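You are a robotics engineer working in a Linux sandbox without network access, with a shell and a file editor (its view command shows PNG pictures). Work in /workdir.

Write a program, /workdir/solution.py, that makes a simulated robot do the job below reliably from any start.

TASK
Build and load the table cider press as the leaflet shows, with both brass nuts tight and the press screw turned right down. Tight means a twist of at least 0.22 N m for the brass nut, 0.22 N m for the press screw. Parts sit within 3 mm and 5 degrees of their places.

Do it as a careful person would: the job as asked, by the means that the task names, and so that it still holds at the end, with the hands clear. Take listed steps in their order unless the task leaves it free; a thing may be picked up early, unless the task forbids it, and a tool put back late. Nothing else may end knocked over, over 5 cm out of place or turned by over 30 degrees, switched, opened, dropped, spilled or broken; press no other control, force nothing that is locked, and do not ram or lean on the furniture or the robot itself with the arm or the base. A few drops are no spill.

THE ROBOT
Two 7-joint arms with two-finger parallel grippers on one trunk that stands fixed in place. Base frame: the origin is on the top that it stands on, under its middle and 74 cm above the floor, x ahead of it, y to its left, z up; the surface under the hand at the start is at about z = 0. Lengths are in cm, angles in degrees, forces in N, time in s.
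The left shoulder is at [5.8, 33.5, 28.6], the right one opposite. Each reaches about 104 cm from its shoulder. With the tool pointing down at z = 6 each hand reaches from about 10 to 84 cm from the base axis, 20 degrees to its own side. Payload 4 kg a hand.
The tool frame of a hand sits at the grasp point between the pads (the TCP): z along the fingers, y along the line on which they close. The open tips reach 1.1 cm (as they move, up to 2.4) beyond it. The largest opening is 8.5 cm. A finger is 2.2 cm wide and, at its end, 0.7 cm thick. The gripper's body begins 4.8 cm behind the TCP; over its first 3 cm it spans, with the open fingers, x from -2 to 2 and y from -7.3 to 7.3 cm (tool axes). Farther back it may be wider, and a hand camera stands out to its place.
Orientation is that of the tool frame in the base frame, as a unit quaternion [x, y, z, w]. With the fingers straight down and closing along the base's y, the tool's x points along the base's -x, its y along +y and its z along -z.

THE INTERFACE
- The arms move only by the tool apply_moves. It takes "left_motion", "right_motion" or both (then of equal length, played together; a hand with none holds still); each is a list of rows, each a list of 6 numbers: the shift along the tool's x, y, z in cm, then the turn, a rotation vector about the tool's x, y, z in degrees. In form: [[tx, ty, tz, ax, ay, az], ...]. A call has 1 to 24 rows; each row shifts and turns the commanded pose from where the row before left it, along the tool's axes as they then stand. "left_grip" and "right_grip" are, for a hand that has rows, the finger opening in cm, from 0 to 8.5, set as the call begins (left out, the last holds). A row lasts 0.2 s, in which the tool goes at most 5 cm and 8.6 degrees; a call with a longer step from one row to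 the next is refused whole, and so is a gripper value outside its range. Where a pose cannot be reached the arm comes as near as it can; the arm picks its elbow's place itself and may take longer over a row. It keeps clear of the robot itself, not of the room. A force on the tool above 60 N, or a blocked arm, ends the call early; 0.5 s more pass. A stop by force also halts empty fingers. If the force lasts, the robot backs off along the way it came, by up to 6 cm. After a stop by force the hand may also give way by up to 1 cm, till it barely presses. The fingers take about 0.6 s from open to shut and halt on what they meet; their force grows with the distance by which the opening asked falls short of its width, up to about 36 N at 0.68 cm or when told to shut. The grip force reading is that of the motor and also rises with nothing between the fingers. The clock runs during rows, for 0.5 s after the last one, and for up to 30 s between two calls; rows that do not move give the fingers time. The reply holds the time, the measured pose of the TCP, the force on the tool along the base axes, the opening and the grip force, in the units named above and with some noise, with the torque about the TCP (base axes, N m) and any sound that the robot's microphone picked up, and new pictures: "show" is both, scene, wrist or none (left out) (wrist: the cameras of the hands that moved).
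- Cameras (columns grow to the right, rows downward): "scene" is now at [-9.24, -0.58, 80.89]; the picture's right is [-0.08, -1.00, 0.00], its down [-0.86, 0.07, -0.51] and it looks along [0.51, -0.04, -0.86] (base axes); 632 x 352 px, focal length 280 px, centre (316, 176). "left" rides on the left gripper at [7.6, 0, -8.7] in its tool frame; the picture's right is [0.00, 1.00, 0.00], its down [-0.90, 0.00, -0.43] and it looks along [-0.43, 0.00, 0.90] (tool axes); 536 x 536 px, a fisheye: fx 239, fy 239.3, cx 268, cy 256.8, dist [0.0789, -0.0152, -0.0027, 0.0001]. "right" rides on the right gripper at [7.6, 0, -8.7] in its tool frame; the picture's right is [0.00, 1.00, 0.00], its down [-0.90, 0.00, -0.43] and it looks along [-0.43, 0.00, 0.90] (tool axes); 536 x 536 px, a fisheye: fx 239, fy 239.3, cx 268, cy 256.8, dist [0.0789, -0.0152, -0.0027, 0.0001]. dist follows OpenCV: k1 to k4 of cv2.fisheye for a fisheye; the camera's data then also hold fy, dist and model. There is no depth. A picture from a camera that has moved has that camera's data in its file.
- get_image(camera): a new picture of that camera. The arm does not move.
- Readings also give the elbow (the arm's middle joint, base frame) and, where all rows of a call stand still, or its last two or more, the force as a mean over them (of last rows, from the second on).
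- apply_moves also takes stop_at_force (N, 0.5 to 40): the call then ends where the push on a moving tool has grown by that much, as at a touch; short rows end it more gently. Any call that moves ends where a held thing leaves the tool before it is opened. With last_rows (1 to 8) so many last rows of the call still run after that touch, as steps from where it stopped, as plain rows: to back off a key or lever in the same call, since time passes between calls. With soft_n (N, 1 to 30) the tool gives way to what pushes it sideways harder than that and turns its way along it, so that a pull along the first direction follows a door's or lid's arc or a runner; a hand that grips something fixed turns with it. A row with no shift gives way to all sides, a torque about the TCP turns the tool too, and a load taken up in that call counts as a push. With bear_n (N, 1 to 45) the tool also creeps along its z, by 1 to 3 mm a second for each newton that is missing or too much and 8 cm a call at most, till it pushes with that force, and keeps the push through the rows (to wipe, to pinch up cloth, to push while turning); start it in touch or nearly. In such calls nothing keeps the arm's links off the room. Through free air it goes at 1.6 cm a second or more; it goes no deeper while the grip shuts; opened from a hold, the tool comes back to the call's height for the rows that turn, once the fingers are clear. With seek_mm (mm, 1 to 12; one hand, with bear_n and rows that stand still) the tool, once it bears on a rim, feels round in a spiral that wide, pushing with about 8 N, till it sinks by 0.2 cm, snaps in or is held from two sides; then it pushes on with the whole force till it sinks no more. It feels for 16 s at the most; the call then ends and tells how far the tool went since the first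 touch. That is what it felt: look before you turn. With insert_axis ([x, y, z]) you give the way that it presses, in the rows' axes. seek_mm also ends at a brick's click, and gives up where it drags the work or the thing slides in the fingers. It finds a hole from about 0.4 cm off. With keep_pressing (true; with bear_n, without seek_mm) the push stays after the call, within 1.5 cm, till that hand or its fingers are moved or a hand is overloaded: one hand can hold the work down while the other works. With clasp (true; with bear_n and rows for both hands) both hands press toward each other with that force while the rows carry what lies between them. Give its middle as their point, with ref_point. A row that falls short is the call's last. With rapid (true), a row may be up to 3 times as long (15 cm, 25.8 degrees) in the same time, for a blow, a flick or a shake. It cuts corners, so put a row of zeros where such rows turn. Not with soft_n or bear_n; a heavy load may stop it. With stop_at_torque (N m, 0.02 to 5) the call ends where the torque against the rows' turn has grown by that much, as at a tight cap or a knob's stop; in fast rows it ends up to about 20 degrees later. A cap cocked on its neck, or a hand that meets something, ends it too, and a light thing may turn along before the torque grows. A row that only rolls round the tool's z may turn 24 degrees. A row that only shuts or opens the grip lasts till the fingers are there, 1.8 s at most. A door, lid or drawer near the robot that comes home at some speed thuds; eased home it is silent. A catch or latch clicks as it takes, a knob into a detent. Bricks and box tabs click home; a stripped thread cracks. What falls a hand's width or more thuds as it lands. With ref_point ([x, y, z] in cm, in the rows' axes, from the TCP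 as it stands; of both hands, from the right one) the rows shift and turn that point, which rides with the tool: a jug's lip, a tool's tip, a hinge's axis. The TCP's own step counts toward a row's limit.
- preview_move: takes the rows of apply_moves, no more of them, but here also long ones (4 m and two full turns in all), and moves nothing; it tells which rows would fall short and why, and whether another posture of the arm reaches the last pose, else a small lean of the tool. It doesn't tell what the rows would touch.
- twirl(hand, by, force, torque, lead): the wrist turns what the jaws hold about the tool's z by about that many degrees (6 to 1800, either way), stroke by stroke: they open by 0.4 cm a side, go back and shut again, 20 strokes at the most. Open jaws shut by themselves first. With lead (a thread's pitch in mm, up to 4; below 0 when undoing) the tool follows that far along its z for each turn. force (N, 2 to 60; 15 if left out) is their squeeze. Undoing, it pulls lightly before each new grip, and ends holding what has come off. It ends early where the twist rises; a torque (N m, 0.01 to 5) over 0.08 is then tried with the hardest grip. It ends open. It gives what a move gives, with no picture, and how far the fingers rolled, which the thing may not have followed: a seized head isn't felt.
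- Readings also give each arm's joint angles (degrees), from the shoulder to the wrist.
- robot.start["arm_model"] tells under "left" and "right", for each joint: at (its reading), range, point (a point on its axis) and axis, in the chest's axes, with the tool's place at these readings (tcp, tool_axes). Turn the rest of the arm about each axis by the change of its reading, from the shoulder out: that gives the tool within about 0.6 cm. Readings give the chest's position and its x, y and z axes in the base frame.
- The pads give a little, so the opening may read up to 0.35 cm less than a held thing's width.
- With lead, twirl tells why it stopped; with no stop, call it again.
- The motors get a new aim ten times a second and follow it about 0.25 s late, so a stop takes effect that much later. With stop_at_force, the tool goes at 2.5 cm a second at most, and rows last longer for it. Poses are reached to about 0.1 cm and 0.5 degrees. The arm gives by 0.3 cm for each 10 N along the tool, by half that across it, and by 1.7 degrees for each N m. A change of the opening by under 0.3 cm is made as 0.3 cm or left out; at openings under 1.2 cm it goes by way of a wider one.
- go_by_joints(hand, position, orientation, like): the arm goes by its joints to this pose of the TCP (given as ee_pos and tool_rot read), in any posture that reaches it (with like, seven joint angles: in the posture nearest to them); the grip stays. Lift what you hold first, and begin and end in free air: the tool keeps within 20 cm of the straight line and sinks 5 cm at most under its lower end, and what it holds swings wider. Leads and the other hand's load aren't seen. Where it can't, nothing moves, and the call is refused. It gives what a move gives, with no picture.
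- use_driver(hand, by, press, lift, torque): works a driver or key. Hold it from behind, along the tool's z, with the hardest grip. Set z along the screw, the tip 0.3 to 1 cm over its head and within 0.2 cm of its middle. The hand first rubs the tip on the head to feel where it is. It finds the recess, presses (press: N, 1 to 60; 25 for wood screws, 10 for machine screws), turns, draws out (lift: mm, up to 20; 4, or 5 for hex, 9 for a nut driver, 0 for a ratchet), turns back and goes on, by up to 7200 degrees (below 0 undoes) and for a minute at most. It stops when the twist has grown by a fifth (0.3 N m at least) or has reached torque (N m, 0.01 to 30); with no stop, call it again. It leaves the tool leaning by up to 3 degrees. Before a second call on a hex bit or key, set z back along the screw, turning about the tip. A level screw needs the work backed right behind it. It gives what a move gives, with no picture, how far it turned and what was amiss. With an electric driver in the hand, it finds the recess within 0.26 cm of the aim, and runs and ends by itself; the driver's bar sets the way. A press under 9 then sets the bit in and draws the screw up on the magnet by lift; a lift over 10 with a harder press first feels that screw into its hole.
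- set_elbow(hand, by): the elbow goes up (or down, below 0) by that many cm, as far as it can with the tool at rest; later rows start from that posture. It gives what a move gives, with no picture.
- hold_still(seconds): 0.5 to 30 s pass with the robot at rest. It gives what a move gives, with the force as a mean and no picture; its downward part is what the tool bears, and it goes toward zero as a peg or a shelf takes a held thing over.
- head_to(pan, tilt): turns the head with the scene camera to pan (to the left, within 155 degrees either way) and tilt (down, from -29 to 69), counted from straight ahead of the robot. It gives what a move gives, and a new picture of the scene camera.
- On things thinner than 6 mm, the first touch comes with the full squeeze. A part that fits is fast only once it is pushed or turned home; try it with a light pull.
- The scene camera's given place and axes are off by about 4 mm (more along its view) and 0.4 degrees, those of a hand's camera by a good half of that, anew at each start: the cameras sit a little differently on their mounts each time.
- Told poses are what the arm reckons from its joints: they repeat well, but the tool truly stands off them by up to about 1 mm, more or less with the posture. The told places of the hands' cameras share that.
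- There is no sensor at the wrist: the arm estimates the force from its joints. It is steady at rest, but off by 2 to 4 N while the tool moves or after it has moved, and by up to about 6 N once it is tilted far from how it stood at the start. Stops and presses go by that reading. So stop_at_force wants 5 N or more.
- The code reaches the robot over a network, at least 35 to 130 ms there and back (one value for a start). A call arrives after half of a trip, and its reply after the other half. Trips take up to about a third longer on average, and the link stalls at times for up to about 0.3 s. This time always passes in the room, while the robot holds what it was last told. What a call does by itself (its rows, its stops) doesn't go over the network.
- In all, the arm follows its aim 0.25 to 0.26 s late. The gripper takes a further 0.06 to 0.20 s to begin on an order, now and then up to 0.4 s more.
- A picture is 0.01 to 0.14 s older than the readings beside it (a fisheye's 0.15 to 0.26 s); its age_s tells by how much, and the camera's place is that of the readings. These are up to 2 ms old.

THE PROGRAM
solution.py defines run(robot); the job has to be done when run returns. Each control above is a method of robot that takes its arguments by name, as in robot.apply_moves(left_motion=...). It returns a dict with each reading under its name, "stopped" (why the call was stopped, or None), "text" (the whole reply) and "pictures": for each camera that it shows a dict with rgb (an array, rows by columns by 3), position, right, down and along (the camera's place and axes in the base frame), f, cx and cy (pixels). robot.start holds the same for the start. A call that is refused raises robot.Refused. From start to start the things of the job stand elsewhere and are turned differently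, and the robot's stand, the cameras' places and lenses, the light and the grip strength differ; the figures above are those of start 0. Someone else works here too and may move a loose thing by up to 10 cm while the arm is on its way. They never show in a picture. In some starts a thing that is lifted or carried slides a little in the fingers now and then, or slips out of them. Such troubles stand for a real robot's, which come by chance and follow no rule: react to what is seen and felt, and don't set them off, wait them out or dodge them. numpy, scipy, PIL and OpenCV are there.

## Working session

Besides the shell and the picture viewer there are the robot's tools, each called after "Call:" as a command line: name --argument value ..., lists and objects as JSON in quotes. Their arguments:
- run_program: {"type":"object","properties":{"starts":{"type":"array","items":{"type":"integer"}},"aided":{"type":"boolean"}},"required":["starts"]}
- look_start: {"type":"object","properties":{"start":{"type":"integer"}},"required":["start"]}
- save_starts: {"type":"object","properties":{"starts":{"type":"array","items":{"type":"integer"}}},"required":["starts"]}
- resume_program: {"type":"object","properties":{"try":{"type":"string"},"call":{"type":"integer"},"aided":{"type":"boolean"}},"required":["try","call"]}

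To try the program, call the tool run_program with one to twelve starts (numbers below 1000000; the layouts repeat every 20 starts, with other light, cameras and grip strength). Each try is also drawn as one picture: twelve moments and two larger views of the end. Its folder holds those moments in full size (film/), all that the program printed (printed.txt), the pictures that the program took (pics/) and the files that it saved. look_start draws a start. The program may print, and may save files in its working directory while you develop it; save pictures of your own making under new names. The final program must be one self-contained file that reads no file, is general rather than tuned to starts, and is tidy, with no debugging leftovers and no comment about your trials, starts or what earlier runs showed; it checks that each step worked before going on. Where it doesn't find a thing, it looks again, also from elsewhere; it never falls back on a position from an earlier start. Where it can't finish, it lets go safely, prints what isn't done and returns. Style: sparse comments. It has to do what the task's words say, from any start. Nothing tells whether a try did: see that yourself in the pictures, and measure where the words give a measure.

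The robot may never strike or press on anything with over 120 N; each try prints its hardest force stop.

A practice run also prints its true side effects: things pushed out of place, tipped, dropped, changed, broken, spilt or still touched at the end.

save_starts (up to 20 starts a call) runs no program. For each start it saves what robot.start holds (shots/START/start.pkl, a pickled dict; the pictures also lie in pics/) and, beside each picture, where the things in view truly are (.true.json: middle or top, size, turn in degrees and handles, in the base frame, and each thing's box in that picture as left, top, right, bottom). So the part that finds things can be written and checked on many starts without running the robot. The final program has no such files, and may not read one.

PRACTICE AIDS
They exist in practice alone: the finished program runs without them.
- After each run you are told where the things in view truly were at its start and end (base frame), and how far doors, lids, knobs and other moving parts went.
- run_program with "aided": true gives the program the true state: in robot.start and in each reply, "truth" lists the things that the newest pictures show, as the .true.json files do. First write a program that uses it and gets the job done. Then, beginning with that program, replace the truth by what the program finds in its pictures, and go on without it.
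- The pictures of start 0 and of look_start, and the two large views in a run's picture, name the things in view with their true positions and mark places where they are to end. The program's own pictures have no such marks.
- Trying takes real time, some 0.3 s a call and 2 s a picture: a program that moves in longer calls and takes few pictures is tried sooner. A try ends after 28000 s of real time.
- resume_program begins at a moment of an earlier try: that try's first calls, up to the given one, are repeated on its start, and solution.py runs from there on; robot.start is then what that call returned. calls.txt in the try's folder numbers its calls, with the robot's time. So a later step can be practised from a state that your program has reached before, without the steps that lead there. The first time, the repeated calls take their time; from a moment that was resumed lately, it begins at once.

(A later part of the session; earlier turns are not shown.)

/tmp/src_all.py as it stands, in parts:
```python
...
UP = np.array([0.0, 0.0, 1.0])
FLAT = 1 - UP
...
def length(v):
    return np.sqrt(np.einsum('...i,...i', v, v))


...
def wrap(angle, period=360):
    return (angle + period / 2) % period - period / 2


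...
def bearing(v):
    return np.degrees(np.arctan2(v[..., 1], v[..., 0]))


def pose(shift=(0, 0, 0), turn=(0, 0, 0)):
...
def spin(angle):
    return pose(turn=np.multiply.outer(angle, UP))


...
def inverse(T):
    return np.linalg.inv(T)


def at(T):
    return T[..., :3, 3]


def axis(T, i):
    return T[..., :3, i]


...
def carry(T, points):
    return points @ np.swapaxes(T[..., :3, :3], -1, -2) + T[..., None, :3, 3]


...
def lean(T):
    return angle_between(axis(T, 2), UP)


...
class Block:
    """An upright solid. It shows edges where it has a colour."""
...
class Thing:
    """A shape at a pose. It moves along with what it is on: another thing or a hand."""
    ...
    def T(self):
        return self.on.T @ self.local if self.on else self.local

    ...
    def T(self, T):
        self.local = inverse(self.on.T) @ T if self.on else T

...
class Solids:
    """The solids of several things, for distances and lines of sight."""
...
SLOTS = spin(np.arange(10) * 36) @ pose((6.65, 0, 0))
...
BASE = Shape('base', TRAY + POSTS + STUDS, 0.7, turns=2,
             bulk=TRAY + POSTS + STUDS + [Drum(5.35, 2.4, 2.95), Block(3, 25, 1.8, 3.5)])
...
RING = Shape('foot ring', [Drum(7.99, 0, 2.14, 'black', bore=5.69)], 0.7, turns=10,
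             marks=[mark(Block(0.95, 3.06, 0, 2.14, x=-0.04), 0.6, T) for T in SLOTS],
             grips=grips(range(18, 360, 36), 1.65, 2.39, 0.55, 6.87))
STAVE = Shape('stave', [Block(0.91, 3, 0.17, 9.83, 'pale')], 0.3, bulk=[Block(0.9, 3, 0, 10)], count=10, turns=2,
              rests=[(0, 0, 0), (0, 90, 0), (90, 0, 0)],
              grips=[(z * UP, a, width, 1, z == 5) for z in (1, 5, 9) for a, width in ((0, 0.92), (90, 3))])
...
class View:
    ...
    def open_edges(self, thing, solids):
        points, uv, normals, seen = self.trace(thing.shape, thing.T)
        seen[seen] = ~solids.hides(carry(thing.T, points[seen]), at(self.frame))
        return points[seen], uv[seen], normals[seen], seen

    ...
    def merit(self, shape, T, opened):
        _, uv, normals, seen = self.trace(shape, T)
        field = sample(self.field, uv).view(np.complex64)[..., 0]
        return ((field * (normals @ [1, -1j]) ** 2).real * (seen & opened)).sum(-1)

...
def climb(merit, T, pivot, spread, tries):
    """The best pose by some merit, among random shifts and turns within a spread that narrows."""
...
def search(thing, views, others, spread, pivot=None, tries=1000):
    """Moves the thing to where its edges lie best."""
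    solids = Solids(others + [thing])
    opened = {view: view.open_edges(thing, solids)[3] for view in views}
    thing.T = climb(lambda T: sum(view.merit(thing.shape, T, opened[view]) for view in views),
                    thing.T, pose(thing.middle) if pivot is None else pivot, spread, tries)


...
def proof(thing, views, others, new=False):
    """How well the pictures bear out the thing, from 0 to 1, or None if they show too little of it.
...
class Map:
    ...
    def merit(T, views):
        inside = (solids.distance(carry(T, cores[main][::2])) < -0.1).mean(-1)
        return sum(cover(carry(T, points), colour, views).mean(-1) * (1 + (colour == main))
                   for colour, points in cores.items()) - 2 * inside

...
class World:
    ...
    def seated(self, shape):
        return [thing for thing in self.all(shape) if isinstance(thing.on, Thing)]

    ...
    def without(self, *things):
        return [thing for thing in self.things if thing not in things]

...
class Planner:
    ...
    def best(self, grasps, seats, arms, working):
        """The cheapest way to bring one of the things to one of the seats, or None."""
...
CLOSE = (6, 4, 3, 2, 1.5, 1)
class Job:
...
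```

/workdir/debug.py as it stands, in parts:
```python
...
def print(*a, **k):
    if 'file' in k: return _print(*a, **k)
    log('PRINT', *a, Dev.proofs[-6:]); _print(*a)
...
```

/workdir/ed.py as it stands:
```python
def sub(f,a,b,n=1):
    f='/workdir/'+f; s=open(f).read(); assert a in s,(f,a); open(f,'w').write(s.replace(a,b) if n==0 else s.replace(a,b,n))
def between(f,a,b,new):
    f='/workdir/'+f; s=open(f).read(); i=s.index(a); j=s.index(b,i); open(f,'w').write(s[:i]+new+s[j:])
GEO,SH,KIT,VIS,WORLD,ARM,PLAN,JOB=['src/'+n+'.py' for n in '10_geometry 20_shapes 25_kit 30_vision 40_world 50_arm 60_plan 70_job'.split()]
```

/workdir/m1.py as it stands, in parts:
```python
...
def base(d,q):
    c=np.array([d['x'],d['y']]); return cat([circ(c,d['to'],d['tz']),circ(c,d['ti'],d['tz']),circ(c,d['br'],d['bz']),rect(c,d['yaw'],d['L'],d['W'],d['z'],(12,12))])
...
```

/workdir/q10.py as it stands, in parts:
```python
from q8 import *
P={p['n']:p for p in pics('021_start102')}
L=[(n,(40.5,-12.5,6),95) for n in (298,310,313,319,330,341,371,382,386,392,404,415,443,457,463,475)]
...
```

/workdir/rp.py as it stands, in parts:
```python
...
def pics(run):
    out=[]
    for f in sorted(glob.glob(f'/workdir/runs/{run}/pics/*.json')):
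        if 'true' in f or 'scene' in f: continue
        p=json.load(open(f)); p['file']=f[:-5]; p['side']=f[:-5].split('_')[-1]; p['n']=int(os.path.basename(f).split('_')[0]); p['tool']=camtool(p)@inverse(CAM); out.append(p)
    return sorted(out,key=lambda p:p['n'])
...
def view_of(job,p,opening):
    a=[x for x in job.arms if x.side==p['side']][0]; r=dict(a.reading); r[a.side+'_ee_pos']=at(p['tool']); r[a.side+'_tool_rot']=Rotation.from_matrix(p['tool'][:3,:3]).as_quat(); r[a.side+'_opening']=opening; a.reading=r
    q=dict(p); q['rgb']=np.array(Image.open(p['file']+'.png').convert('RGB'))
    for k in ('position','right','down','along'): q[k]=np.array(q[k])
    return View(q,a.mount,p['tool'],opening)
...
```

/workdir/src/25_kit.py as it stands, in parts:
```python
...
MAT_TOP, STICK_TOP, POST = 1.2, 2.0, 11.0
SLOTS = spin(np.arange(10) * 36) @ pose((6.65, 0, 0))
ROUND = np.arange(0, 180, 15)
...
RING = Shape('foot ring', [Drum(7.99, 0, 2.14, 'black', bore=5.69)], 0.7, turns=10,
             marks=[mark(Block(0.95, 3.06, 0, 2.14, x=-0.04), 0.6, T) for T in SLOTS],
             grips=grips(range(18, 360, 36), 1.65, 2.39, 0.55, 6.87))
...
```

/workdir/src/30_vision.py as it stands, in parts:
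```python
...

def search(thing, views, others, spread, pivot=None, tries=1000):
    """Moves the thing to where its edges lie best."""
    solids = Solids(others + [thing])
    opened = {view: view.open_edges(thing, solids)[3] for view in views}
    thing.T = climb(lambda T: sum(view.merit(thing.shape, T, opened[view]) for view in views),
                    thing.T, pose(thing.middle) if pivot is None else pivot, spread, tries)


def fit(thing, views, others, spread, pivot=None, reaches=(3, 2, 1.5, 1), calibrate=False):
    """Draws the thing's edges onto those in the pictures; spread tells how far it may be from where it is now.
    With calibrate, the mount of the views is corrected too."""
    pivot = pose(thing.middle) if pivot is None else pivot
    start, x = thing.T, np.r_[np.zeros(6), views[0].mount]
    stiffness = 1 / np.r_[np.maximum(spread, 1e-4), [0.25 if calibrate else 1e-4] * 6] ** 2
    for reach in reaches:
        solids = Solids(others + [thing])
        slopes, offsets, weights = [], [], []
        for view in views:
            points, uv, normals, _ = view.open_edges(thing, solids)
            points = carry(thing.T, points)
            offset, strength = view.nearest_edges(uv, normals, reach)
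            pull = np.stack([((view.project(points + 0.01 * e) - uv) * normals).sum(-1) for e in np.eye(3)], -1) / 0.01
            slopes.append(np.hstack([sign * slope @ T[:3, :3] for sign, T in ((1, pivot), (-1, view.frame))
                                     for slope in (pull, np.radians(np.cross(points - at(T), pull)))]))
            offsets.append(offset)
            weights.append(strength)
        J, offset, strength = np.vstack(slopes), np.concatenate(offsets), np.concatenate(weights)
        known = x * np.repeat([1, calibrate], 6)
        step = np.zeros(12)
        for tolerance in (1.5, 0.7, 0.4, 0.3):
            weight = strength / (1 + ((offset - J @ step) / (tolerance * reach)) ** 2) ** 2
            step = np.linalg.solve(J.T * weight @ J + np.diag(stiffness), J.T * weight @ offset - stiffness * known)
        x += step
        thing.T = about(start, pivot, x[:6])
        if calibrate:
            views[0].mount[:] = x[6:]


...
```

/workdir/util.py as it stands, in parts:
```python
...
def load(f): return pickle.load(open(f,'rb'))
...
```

```bash
cd /workdir && cat > q12.py <<'E'
from ed import *
sub(KIT,"SLOTS = spin(np.arange(10) * 36) @ pose((6.65, 0, 0))","SLOTS = spin(np.arange(10) * 36) @ pose((6.6, 0, 0))")
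sub(KIT,"Block(0.95, 3.06, 0, 2.14, x=-0.04)","Block(0.95, 3.06, 0, 2.14)")
between(VIS,"def search(thing,","    pivot = pose(thing.middle) if pivot is None else pivot\n    start",'''def search(thing, views, others, spread, pivot=None, tries=1000, riders=()):
    """Moves the thing to where its edges, and those of the others that ride on it, lie best."""
    solids, back = Solids(others + [thing]), inverse(thing.T)
    shown = [(view, part.shape, back @ part.T, view.open_edges(part, solids)[3])
             for view in views for part in (thing, *riders)]
    thing.T = climb(lambda T: sum(view.merit(shape, T @ local, opened) for view, shape, local, opened in shown),
                    thing.T, pose(thing.middle) if pivot is None else pivot, spread, tries)


def fit(thing, views, others, spread, pivot=None, reaches=(3, 2, 1.5, 1), calibrate=False, riders=()):
    """Draws the thing's edges onto those in the pictures; spread tells how far it may be from where it is now.
    With calibrate, the mount of the views is corrected too."""
''')
sub(VIS,"""        for view in views:
            points, uv, normals, _ = view.open_edges(thing, solids)
            points = carry(thing.T, points)
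""","""        for view, part in itertools.product(views, (thing, *riders)):
            points, uv, normals, _ = view.open_edges(part, solids)
            points = carry(part.T, points)
""")
E
python3 q12.py; cat > q11.py <<'E'
from rp import *
import sys,rp
run='021_start102'; P={p['n']:p for p in pics(run)}
job=Job(rp._R); W=job.world; m,T=load('/tmp/c102.pkl'); job.arms[0].mount[:]=m; base=Thing(BASE,T,True); W.things.append(base)
ring=Thing(RING,pose(2.4*UP),True,on=base); W.things.append(ring)
rel={98,120,142,163,185,216,247,277,298,475}
def rep(t): return f'{at(t.local)[:2]*10} {wrap(bearing(axis(t.local,0)),36):.1f}'
for n in sorted(P):
    p=P[n]
    if n<74 or n>476 or p['side']!='right' or length((at(p['tool'])-at(base.T))*FLAT)>16: continue
    v=view_of(job,p,2.7 if n in rel else 8.5 if at(p['tool'])[2]>21 and at(p['tool'])[2]<23 else .92)
    t0=time.time(); R=W.seated(STAVE); others=W.without(ring)
    search(ring,[v],others,[.2,.2,0,0,0,3],tries=200,riders=R); a=rep(ring)
    fit(ring,[v],others,[.15,.15,.15,0,0,2],reaches=CLOSE[1:],riders=R); b=rep(ring)
    fit(ring,[v],others,[.15,.15,.15,0,0,1],reaches=CLOSE[1:]); sc=proof(ring,[v],others)
    ring.local[2,3]=2.4
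    s=''
    if n in rel:
        i=length((at(ring.T@SLOTS)-at(p['tool']))*FLAT).argmin(); st=Thing(STAVE,SLOTS[i],on=ring); fit(st,[v],W.things,[.15,.15,.02,1.5,1.5,3],st.T,CLOSE[1:]); W.things.append(st)
        s=f'stave {i} rel ring {at(inverse(SLOTS[i])@st.local)[:2]*10} lean {lean(st.T):.1f} {proof(st,[v],W.without(st)):.2f}'
    print(n,'search',a,'joint',b,'ring',rep(ring),sc and round(sc,2),s,round(time.time()-t0,1))
E
OMP_NUM_THREADS=1 python3 q11.py
```

```text
74 search [-0.29 -0.16] -0.3 joint [-0.75 -0.16] -0.1 ring [-0.76 -0.18] -0.1 0.87  0.0
87 search [-0.88 -0.57] 0.0 joint [-0.94 -0.38] -0.1 ring [-0.94 -0.37] -0.1 0.77  0.1
90 search [-0.69 -0.18] -0.3 joint [-0.72 -0.38] -0.1 ring [-0.72 -0.38] -0.1 0.69  0.1
98 search [-0.78  0.1 ] -0.2 joint [-0.87 -0.19] -0.1 ring [-0.87 -0.2 ] -0.1 0.66 stave 5 rel ring [-0.59 -0.13] lean 0.1 0.55 0.1
112 search [ 0.04 -0.51] -0.5 joint [-0.03 -0.57] -0.2 ring [ 0.05 -0.58] -0.2 0.65  0.1
115 search [-0.06 -0.52] -0.3 joint [ 0.26 -0.4 ] -0.2 ring [ 0.32 -0.44] -0.1 0.74  0.1
120 search [ 0.08 -0.24] -0.1 joint [ 0.12 -0.35] -0.1 ring [ 0.28 -0.39] -0.0 0.57 stave 0 rel ring [-0.48  0.07] lean 0.3 0.72 0.1
131 search [-0.    0.43] -0.2 joint [-0.56  0.14] -0.2 ring [-0.24 -0.06] 0.0 0.8  0.1
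135 search [-0.05  0.8 ] -0.1 joint [-0.3   0.54] -0.1 ring [0.02 0.47] -0.0 0.79  0.1
142 search [0.01 0.72] -0.2 joint [-0.34  0.4 ] -0.1 ring [0.01 0.3 ] -0.0 0.78 stave 7 rel ring [ 0.12 -0.26] lean 0.3 0.93 0.1
153 search [ 0.03 -0.16] 0.3 joint [-0.   -0.02] 0.2 ring [ 0.19 -0.15] -0.1 0.68  0.1
156 search [ 0.48 -0.29] 0.3 joint [0.39 0.15] 0.2 ring [0.63 0.04] -0.0 0.71  0.1
163 search [ 0.28 -0.28] 0.4 joint [0.22 0.03] 0.2 ring [ 0.43 -0.09] -0.0 0.68 stave 2 rel ring [-0.52  0.15] lean 0.2 0.80 0.1
174 search [-0.74  0.03] -0.4 joint [-0.65 -0.27] -0.1 ring [-0.58 -0.14] -0.0 0.75  0.1
178 search [-0.33  0.98] 0.1 joint [-0.23  0.29] 0.1 ring [-0.22  0.76] -0.0 0.78  0.1
185 search [-0.51 -0.  ] -0.1 joint [-0.34 -0.22] 0.1 ring [-0.05 -0.11] 0.2 0.74 stave 8 rel ring [0.31 0.  ] lean 0.4 0.46 0.1
196 search [-0.62  0.03] -0.0 joint [-0.57 -0.33] 0.1 ring [-0.54 -0.14] 0.2 0.79  0.2
200 search [-0.36  0.07] 0.2 joint [-0.34 -0.35] 0.2 ring [-0.23 -0.19] 0.1 0.77  0.1
206 search [-0.2  -0.15] 0.3 joint [-0.08 -0.34] 0.2 ring [ 0.19 -0.22] 0.2 0.79  0.1
216 search [ 0.24 -0.44] 0.3 joint [ 0.34 -0.69] 0.1 ring [ 0.52 -0.68] 0.3 0.81 stave 9 rel ring [0.43 0.19] lean 0.4 0.85 0.2
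228 search [-0.24 -0.32] 0.3 joint [-0.22 -0.44] -0.1 ring [-0.05 -0.48] 0.2 0.75  0.2
231 search [0.38 0.45] 0.1 joint [0.31 0.16] -0.0 ring [0.51 0.33] 0.2 0.72  0.2
238 search [ 0.5  -0.25] 0.2 joint [ 0.34 -0.25] 0.1 ring [ 0.5 -0.5] 0.4 0.76  0.2
247 search [ 0.79 -0.64] 0.8 joint [ 0.66 -0.41] 0.6 ring [ 1.19 -0.2 ] 0.6 0.74 stave 6 rel ring [ 0.09 -0.02] lean 0.2 0.79 0.2
258 search [ 1.23 -0.25] 0.8 joint [0.91 0.02] 0.7 ring [1.25 0.18] 0.6 0.73  0.2
261 search [ 1.64 -0.03] 0.8 joint [1.32 0.17] 0.7 ring [1.82 0.49] 0.6 0.42  0.2
267 search [ 1.55 -0.08] 0.7 joint [ 1.2  -0.08] 0.8 ring [1.65 0.36] 0.7 0.42  0.2
277 search [1.65 0.25] 0.8 joint [1.28 0.32] 0.8 ring [1.6  0.63] 0.8 0.46 stave 4 rel ring [-0.05  0.24] lean 0.3 0.83 0.2
287 search [2.21 0.37] 0.8 joint [1.97 0.32] 0.8 ring [2.49 0.51] 0.8 0.7  0.2
291 search [ 1.41 -0.94] 0.8 joint [ 1.49 -0.78] 0.8 ring [ 1.64 -0.81] 0.9 0.49  0.2
298 search [ 1.29 -0.44] 0.9 joint [ 1.46 -0.64] 0.7 ring [ 1.62 -0.76] 0.6 0.49 stave 1 rel ring [0.34 0.01] lean 0.0 0.48 0.2
310 search [ 0.93 -1.22] 0.5 joint [ 1.29 -0.68] 0.6 ring [ 1.38 -0.79] 0.6 0.77  0.2
313 search [ 1.52 -1.33] 0.4 joint [ 1.88 -0.7 ] 0.7 ring [ 1.97 -0.89] 0.6 0.69  0.2
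319 search [ 1.59 -1.23] 0.4 joint [ 1.83 -0.73] 0.6 ring [ 1.93 -0.87] 0.6 0.61  0.2
330 search [ 1.3  -0.27] 0.5 joint [1.75 0.78] 0.5 ring [1.5  0.82] 0.4 0.63  0.2
341 search [ 0.56 -0.09] 1.7 joint [1.09 0.63] 1.8 ring [0.93 0.64] 1.4 0.72  0.2
365 search [0.48 0.68] 2.4 joint [0.21 1.04] 2.5 ring [0.39 1.14] 2.6 0.72  0.2
369 search [0.19 0.49] 2.6 joint [0.14 0.53] 2.6 ring [0.1  0.78] 2.8 0.81  0.2
371 search [-0.24  0.76] 2.9 joint [-0.52  1.05] 2.5 ring [-0.04  1.32] 2.5 0.7  0.2
382 search [0.44 0.19] 2.5 joint [-0.04  0.56] 2.5 ring [0.05 0.85] 2.6 0.65  0.2
386 search [0.05 0.85] 2.6 joint [0.03 0.99] 2.6 ring [0.27 1.37] 2.5 0.72  0.2
392 search [-0.28  0.7 ] 2.8 joint [-0.05  0.86] 2.6 ring [0.16 1.17] 2.5 0.68  0.2
404 search [0.31 0.7 ] 2.9 joint [-0.08  0.84] 3.1 ring [0.2  1.17] 3.1 0.66  0.2
415 search [-0.07  0.45] 5.3 joint [-0.37  0.87] 5.2 ring [-0.13  1.24] 5.3 0.66  0.2
437 search [-0.51  0.42] 7.8 joint [-1.18  0.84] 7.9 ring [-0.72  0.77] 7.8 0.71  0.2
443 search [-0.81 -0.1 ] 7.9 joint [-0.58  0.  ] 8.1 ring [-0.5   0.22] 8.3 0.85  0.2
454 search [-1.16  0.58] 8.2 joint [-1.2   0.82] 7.9 ring [-0.87  0.64] 7.9 0.7  0.2
457 search [-0.1   0.32] 7.8 joint [-0.78  0.58] 7.9 ring [-0.5   0.69] 7.7 0.71  0.2
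463 search [-0.5  0.3] 7.9 joint [-0.73  0.37] 8.0 ring [-0.42  0.38] 7.9 0.68  0.2
475 search [0.37 0.91] 6.7 joint [0.08 1.1 ] 6.7 ring [0.22 0.95] 6.6 0.64 stave 3 rel ring [ 0.24 -0.06] lean 0.5 0.70 0.2
```

```bash
cd /workdir && wc -l src/* && cat src/10_geometry* src/20_shapes* src/25_kit*
```

```text
  133 src/10_geometry.py
  206 src/20_shapes.py
   73 src/25_kit.py
  327 src/30_vision.py
  221 src/40_world.py
  178 src/50_arm.py
  258 src/60_plan.py
  407 src/70_job.py
 1803 total
"""Builds and loads the table cider press. Lengths are in cm, angles in degrees, poses are 4x4 matrices."""
import collections
import functools
import itertools
import operator

import cv2
import numpy as np
from scipy.spatial.transform import Rotation

UP = np.array([0.0, 0.0, 1.0])
FLAT = 1 - UP
first = operator.itemgetter(0)


class Trouble(Exception):
    """A step did not work out. What stands round the place, if one is given, may have changed."""

    def __init__(self, what, place=None):
        super().__init__(what)
        self.place = place


# ---------------------------------------------------------------- geometry

def length(v):
    return np.sqrt(np.einsum('...i,...i', v, v))


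def unit(v):
    v = np.asarray(v, float)
    return v / (length(v)[..., None] + 1e-12)


def wrap(angle, period=360):
    return (angle + period / 2) % period - period / 2


def heading(angle):
    a = np.radians(angle)
    return np.stack([np.cos(a), np.sin(a), 0 * a], -1)


def bearing(v):
    return np.degrees(np.arctan2(v[..., 1], v[..., 0]))


def pose(shift=(0, 0, 0), turn=(0, 0, 0)):
    shift, turn = np.broadcast_arrays(np.asarray(shift, float), np.asarray(turn, float))
    T = np.zeros(shift.shape[:-1] + (4, 4))
    T[..., :3, :3] = Rotation.from_rotvec(np.radians(turn).reshape(-1, 3)).as_matrix().reshape(T[..., :3, :3].shape)
    T[..., :3, 3] = shift
    T[..., 3, 3] = 1
    return T


def spin(angle):
    return pose(turn=np.multiply.outer(angle, UP))


def pitch(angle):
    return pose(turn=np.multiply.outer(angle, [0, 1, 0]))


def level(place, yaw=0):
    return pose(place) @ spin(yaw)


def down(place, yaw):
    """The tool pointing down, with its camera on the side that yaw gives."""
    return level(place, yaw) @ pose(turn=(180, 0, 0))


def inverse(T):
    return np.linalg.inv(T)


def at(T):
    return T[..., :3, 3]


def axis(T, i):
    return T[..., :3, i]


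def turn_of(T):
    R = T[..., :3, :3]
    return np.degrees(Rotation.from_matrix(R.reshape(-1, 3, 3)).as_rotvec()).reshape(R.shape[:-1])


def carry(T, points):
    return points @ np.swapaxes(T[..., :3, :3], -1, -2) + T[..., None, :3, 3]


def moved(T, by):
    T = np.array(np.broadcast_to(T, np.broadcast_shapes(T.shape[:-2], np.shape(by)[:-1]) + (4, 4)))
    T[..., :3, 3] += by
    return T


def raised(T, by):
    return moved(T, np.multiply.outer(by, UP))


def angle_between(a, b):
    return np.degrees(np.arctan2(length(np.cross(a, b)), (a * b).sum(-1)))


def swing(a, b):
    """The shortest turn from direction a to direction b."""
    return unit(np.cross(a, b)) * angle_between(a, b)[..., None]


def turned(T, turn):
    """T turned about its own origin, by a turn given in the outer frame."""
    out = pose(turn=turn) @ T
    out[..., :3, 3] = at(T)
    return out


def lean(T):
    return angle_between(axis(T, 2), UP)


def between(a, b):
    turn = turn_of(b @ inverse(a))
    share = np.linspace(0, 1, int(max(length(at(b) - at(a)), length(turn) / 2)) + 2)[:, None]
    return moved(turned(a, share * turn), share * (at(b) - at(a)))


def mesh(*ranges):
    return np.array(list(itertools.product(*ranges)), float)


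# ---------------------------------------------------------------- shapes

class Block:
    """An upright solid. It shows edges where it has a colour."""

    def __init__(self, long, wide, low, high, colour=None, x=0):
        self.half = np.array([long, wide, high - low]) / 2
        self.middle = np.array([x, 0, (low + high) / 2])
        self.low, self.high, self.colour = low, high, colour
        self.radius, self.bore, self.lobes = 1e3, 0, 0

    def outline(self, gap):
        sides = []
        for i, out in enumerate(heading(np.arange(4) * 90)):
            n = max(2, round(2 * self.half[1 - i % 2] / gap))
            along = np.outer(np.linspace(-1, 1, n + 2)[1:-1], np.cross(UP, out))
            sides.append(((out + along) * self.half, np.tile(out, (n, 1))))
        return [np.vstack(part) for part in zip(*sides)]

    def edges(self, gap):
        """Rows of a point, the edge's direction and the normals of the two faces that meet there."""
        rim, out = self.outline(gap)
        rows = [stack(rim + way * self.half[2], np.cross(UP, out), out, way) for way in (UP, -UP)]
        return np.vstack(rows + self.uprights(gap)) + stack(self.middle, 0, 0, 0)

    def uprights(self, gap):
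        return [stack([x * self.half[0], y * self.half[1], 0] + self.rungs(gap), UP, [x, 0, 0], [0, y, 0])
                for x in (-1, 1) for y in (-1, 1)]

    def rungs(self, gap):
        return np.outer(np.linspace(-1, 1, int(2 * self.half[2] / gap) + 2)[1:-1], UP * self.half[2])

    def patches(self, gap):
        """Rows of a point on a face and the face's normal."""
        rim, out = self.outline(2 * gap)
        inset = 0.45 * (self.half[:2].min() - self.bore)
        rows = [stack(rim - inset * out + way * self.half[2], way) for way in (UP, -UP)]
        rows += [stack(rim + rung, out) for rung in self.rungs(min(2.5, 1.9 * self.half[2]))]
        return np.vstack(rows) + stack(self.middle, 0)


class Drum(Block):
    def __init__(self, radius, low, high, colour=None, bore=0, lobes=0, x=0):
        super().__init__(2 * radius, 2 * radius, low, high, colour, x)
        self.radius, self.bore, self.lobes = radius, bore, lobes

    def outline(self, gap):
        n = 6 * max(2, round(self.radius / gap))
        angle = (np.arange(n) + 0.5) * 360 / n
        rim = [heading(a) * (self.radius - self.lobes * np.sin(np.radians(3 * a)) ** 2)[:, None]
               for a in (angle, angle + 0.1)]
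        return rim[0], unit(np.cross(rim[1] - rim[0], UP))

    def uprights(self, gap):
        return [mark(Drum(self.bore, 0, self.half[2]), gap)] if self.bore else []


def stack(*columns):
    return np.stack(np.broadcast_arrays(*[np.zeros(3) + c for c in columns]), -2)


def mark(hole, gap, T=np.eye(4)):
    """The edge of a hole in a top face."""
    rim, out = hole.outline(gap)
    return stack(carry(T, rim + [hole.middle[0], 0, hole.high]), np.cross(UP, out) @ T[:3, :3].T, UP, UP)


def table_of(solids):
    return np.array([[*s.middle, *s.half, s.radius, s.bore, s.lobes] for s in solids])


def skin(solids):
    return np.vstack([s.outline(0.8)[0] + s.middle + z * UP for s in solids
                      for z in np.linspace(-s.half[2], s.half[2], int(2 * s.half[2]) + 2)])


class Obstacle:
    """Solids as they are seen and, where that differs, the bulk that they take up."""

    def __init__(self, solids, bulk=None):
        self.seen, self.bulk = table_of(solids), table_of(bulk or solids)


class Shape(Obstacle):
    """A kind of thing that can be found in pictures. It looks alike in so many turns about z (0: in all).
    A grip is a point, the bearing on which the jaws close, the width, how far the tips reach past it and a cost."""

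    def __init__(self, name, solids, gap, bulk=None, count=1, turns=0, marks=(), rests=((0, 0, 0),), grips=()):
        super().__init__(solids, bulk)
        self.name, self.gap, self.count, self.turns, self.grips = name, gap, count, turns, grips
        self.rests = pose(turn=rests)
        shown = [s for s in solids if s.colour]
        self.edges = np.vstack([s.edges(gap) for s in shown] + list(marks))
        patches = [s.patches(gap) for s in shown]
        self.patches = np.vstack(patches)
        self.colours = np.repeat([s.colour for s in shown], [len(p) for p in patches])
        self.flanks = np.array([[*(s.middle + rung), s.radius - s.lobes / 2, side] for s in shown if s.radius < 1e3
                                for rung in s.rungs(gap) for side in (-1, 1)]).reshape(-1, 5)
        self.hull = skin(bulk or solids)
        self.middle = (self.hull.min(0) + self.hull.max(0)) / 2
        self.size = length(self.hull - self.middle).max()

    def seen_from(self, eye):
        """Edge points, their directions and whether they face an eye given in the shape's own frame."""
        point, direction, one, other = np.moveaxis(self.edges, 1, 0)
        ray = unit(eye[..., None, :] - point)
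        facing = np.maximum((ray * one).sum(-1), (ray * other).sum(-1)) > 0.05
        middle, radius, side = self.flanks[:, :3], self.flanks[:, 3], self.flanks[:, 4]
        ray = eye[..., None, :] - middle
        away = length(ray[..., :2])
        touch = np.degrees(np.arccos(np.minimum(radius / (away + 1e-9), 1)))
        flank = middle + radius[:, None] * heading(bearing(ray) + side * touch)
        points = np.concatenate([np.broadcast_to(point, facing.shape + (3,)), flank], -2)
        directions = np.vstack([direction, np.tile(UP, (len(middle), 1))])
        return points, directions, np.concatenate([facing, away > radius + 0.25 * abs(ray[..., 2])], -1)


class Thing:
    """A shape at a pose. It moves along with what it is on: another thing or a hand."""

    def __init__(self, shape, T, flat=False, trust=1, on=None):
        self.shape, self.local, self.flat, self.trust, self.on = shape, T, flat, trust, on

    @property
    def T(self):
        return self.on.T @ self.local if self.on else self.local

    @T.setter
    def T(self, T):
        self.local = inverse(self.on.T) @ T if self.on else T

    def attach(self, on):
        self.on, self.T = on, self.T

    @property
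    def middle(self):
        return carry(self.T, self.shape.middle[None])[0]

    @property
    def hull(self):
        return carry(self.T, self.shape.hull)


class Solids:
    """The solids of several things, for distances and lines of sight."""

    def __init__(self, things, bulk=False):
        tables = [thing.shape.bulk if bulk else thing.shape.seen for thing in things]
        table = np.vstack(tables)
        inward = np.repeat(inverse(np.array([thing.T for thing in things])), [len(t) for t in tables], 0)
        self.inward, self.half = moved(inward, -table[:, :3]), table[:, None, 3:6]
        self.radius, self.bore, self.lobes = table[:, 6:].T[..., None]

    def distance(self, points, beyond=12):
        flat = points.reshape(-1, 3)
        middle = (flat.min(0) + flat.max(0)) / 2
        outside = (abs(carry(self.inward, middle[None])) - self.half).clip(0)
        near = length(outside)[:, 0] < length(flat - middle).max() + beyond
        q = carry(self.inward[near], flat)
        d = abs(q) - self.half[near]
        out = length(q[..., :2])
        drum = self.radius[near, 0] < 1e3
        d[drum, :, 0] = np.maximum(out - self.radius[near], np.where(self.bore[near], self.bore[near] - out, -9))[drum]
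        d[drum, :, 1] = -9
        return (length(d.clip(0)) + d.max(-1).clip(max=0)).min(0, initial=beyond).reshape(points.shape[:-1])

    def gaps(self, poses, spheres):
        return self.distance(carry(poses, spheres[:, :3])) - spheres[:, 3]

    def hides(self, points, eye):
        start = carry(self.inward, points)
        way = carry(self.inward, eye[None]) - start + 1e-9
        ends = [(sign * (self.half - 0.02) - start) / way for sign in (-1, 1)]
        a, b, c = [(u[..., :2] * v[..., :2]).sum(-1) for u, v in ((way, way), (start, way), (start, start))]
        outer, inner = [np.sqrt((b * b - a * (c - r * r)).clip(0)) / a
                        for r in (self.radius - self.lobes - 0.02, self.bore + 0.02)]
        enter = np.maximum(np.minimum(*ends).max(-1), -b / a - outer).clip(0)
        leave = np.minimum(np.maximum(*ends).min(-1), -b / a + outer).clip(max=1)
        hollow = (np.minimum(leave, -b / a + inner) - np.maximum(enter, -b / a - inner)).clip(0)
        return (leave - enter - hollow > 0.002).any(0)


def finger_tip(opening):
    return np.sqrt(5.714 ** 2 - (opening / 2 - 0.492) ** 2) - 3.234


def finger_outlines(opening):
    """Corners of the convex pieces of the gripper that its own camera sees, in the tool frame."""
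    y, z = opening / 2, finger_tip(opening)
    pieces = ([(1.15, y, z), (1.15, y + 0.75, z), (1.15, y, z - 3.9), (0.9, y + 1.4, z - 1.7), (0.9, y + 2, z - 3.9)],
              [(2, y + 0.2, z - 3.9), (2, y + 1.6, z - 3.6), (1.4, y + 3.3, z - 4.5), (2, 9, -4.5), (2, 0.5, -7)],
              [(4, 0, -6.5), (2, 0, -6), (2, 9, -6), (4, 9, -9), (4, 0, -9)])
    return [np.vstack([np.multiply(piece, [x, side, 1]) for x in (-1, 1)]) for piece in pieces for side in (-1, 1)]


def hand_spheres(opening, width):
    """Centres and radii of spheres that fill the hand in its tool frame, with the tips as they are on a width."""
    y, z = opening / 2, finger_tip(width)
    half = [(x, y + 0.37, z - back, 0.37) for x in (-0.78, 0, 0.78) for back in (0.37, 1, 1.6)]
    half += [(x, y + out, z - back, r) for x in (-0.5, 0.5) for out, back, r in ((0.65, 2.5, 0.7), (1.7, 5.3, 2))]
    half += [(0, y + 1.2, z - 3.7, 1.25), (0, y / 2 + 2.6, -4.6, 2.2), (0, 4.1 + 0.28 * y, -6.7, 2.5),
             (0, 1.8, -6.7, 2.5), (5.5, 2, -15.2, 3.7)]
    middle = [(0, 0, z - 5.4, 1.6), (5, 0, -9.5, 2.9), (8.3, 0, -10, 3.2), (0, 0, -11, 4.8)]
    middle += [(0, 0, -back, 5.2) for back in (16, 21, 26, 31)]
    return np.vstack([half, np.multiply(half, [1, -1, 1, 1]), middle])


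# ---------------------------------------------------------------- the kit

def grips(bearings, height, width, bite, radius=0, cost=0):
    return [(radius * heading(a) + height * UP, a, width, bite, cost) for a in np.array(bearings, float)]


MAT_TOP, STICK_TOP, POST = 1.2, 2.0, 11.0
SLOTS = spin(np.arange(10) * 36) @ pose((6.6, 0, 0))
ROUND = np.arange(0, 180, 15)

POSTS = [Drum(0.77, 1.8, 15.6, 'steel', x=x) for x in (-POST, POST)]
STUDS = [Drum(0.36, 15.6, 20.1, 'steel', x=x) for x in (-POST, POST)]
TRAY = [Drum(9.23, 1.8, 3.92, 'red', bore=8.78), Drum(8.78, 1.8, 2.4), Block(25.6, 17, 0, 1.7, 'wood')]
BASE = Shape('base', TRAY + POSTS + STUDS, 0.7, turns=2,
             bulk=TRAY + POSTS + STUDS + [Drum(5.35, 2.4, 2.95), Block(3, 25, 1.8, 3.5)])
MAT = Shape('mat', [Block(93.7, 35, 0.95, 1.05, 'teal')], 2, bulk=[Block(93.7, 35, 0, MAT_TOP)], turns=2)
RACK = Shape('rack', [Block(27.1, 2.77, 0, 2.05, 'wood')], 0.8, count=2, turns=2,
             marks=[mark(Block(3.17, 1.05, 0, 2.05, x=5.12 * i), 0.6) for i in range(-2, 3)])
STICK = Obstacle([Block(10, 0.9, MAT_TOP, STICK_TOP)])
HOLDER = Shape('screw holder', [Block(3.38, 3.38, 0, 3.92, 'wood')], 0.4, turns=4,
               marks=[mark(Drum(0.66, 0, 3.92), 0.4)])

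RING = Shape('foot ring', [Drum(7.99, 0, 2.14, 'black', bore=5.69)], 0.7, turns=10,
             marks=[mark(Block(0.95, 3.06, 0, 2.14), 0.6, T) for T in SLOTS],
             grips=grips(range(18, 360, 36), 1.65, 2.39, 0.55, 6.87))
STAVE = Shape('stave', [Block(0.91, 3, 0.17, 9.83, 'pale')], 0.3, bulk=[Block(0.9, 3, 0, 10)], count=10, turns=2,
              rests=[(0, 0, 0), (0, 90, 0), (90, 0, 0)],
              grips=[(z * UP, a, width, 1, z == 5) for z in (1, 5, 9) for a, width in ((0, 0.92), (90, 3))])
HOOP = Shape('top hoop', [Drum(7.8, 0, 1.97, 'red', bore=6.11)], 0.7,
             grips=grips(range(0, 360, 15), 1.3, 1.76, 0.65, 6.97))
BAG = Shape('pulp bag', [Drum(5.35, 0.33, 5.1, 'pale'), Drum(0.96, 6, 7.86, 'pale')], 0.6,
            bulk=[Drum(5.5, 0, 6), Drum(1.05, 6, 7.9)], grips=grips(ROUND, 7, 2.09, 0.65))
PLATE = Shape('pressing plate', [Drum(5.88, 0, 1.4, 'wood'), Drum(2.06, 2, 3.6, 'black')], 0.5,
              bulk=[Drum(5.9, 0, 2), Drum(2.06, 2, 3.9)], grips=grips(ROUND, 3.1, 4.12, 0.7))
BEAM = Shape('beam', [Block(25.34, 3.39, 0, 1.84, 'red')], 0.5, bulk=[Block(25.4, 3.4, 0, 2)], turns=2,
             marks=[mark(Drum(r, 0, 1.84, x=x), 0.2) for r, x in ((0.41, -POST), (0.6, 0), (0.41, POST))],
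             grips=[(np.array([x, 0, 1]), 90, 3.4, 0.7, abs(x)) for x in (0, -3, 3)])
WASHER = Shape('washer', [Drum(1.32, 0.1, 0.38, 'steel', bore=0.385)], 0.2, count=2,
               bulk=[Drum(1.3, 0, 0.4, bore=0.45)], grips=grips(ROUND, 0.2, 2.6, 0.55))
NUT = Shape('brass nut', [Drum(1.625, 0.55, 1.74, 'brass', bore=0.44, lobes=0.174),
                          Drum(0.72, 0, 0.55, 'brass', bore=0.44)], 0.2,
            count=2, turns=6, rests=[(0, 0, 0), (90, 0, 0), (180, 0, 0)],
            grips=grips((30, 90, 150), 1, 2.93, 0.65) + grips((0, 60, 120), 1, 3.2, 0.65, cost=2))
SCREW = Shape('press screw', [Drum(2.72, 7.72, 9.24, 'black', lobes=0.29), Drum(1.1, 6.88, 7.72),
                              Drum(0.46, 0, 6.88, 'steel')], 0.3, turns=6, rests=[(0, 0, 0), (76, 0, 0)],
              bulk=[Drum(2.78, 7.7, 9.27), Drum(1.1, 6.9, 7.7), Drum(0.5, 0, 6.9)],
              grips=grips(ROUND, 8.5, 5.56, 0.8) + grips(ROUND, 5.5, 1, 0.9, cost=3))

FIXTURES = BASE, RACK, HOLDER
PARTS = RING, HOOP, BAG, PLATE, BEAM, STAVE, SCREW, NUT, WASHER

# A step names the part, what takes it and where, how far above that it enters and from how high it may be let go.
Step = collections.namedtuple('Step', 'shape on places turns entry drop')
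STEPS = [Step(RING, BASE, [pose(2.4 * UP)], 10, 1.5, 0.8),
         Step(STAVE, RING, SLOTS, 2, 2.2, 0.6),
         Step(HOOP, BASE, [pose(10.8 * UP)], 24, 1.6, 0.2),
         Step(BAG, BASE, [pose(2.95 * UP)], 24, 9.85, 0.2),
         Step(PLATE, BASE, [pose(8.95 * UP)], 24, 3.85, 0.2),
         Step(BEAM, BASE, [pose(15.6 * UP)], 2, 4.5, 0.2),
         Step(WASHER, BASE, pose([(-POST, 0, 17.6), (POST, 0, 17.6)]), 24, 2.5, 1.1),
         Step(NUT, BASE, pose([(-POST, 0, 18.7), (POST, 0, 18.7)]), 24, 1.4, 0.2),
         Step(SCREW, BEAM, [pose(-1.8 * UP)], 24, 3.8, 1.1)]

# The pitch (mm) of a thread, and the height over the base at which its part is home.
THREADS = {NUT: (1.25, 18), SCREW: (1.7, 12.8)}
TORQUE = 0.4


def alike(shape, turns):
    poses = list(spin(np.arange(turns) * 360 / turns))
    return poses + [T @ pose(10 * UP, (180, 0, 0)) for T in poses if shape is STAVE]
```

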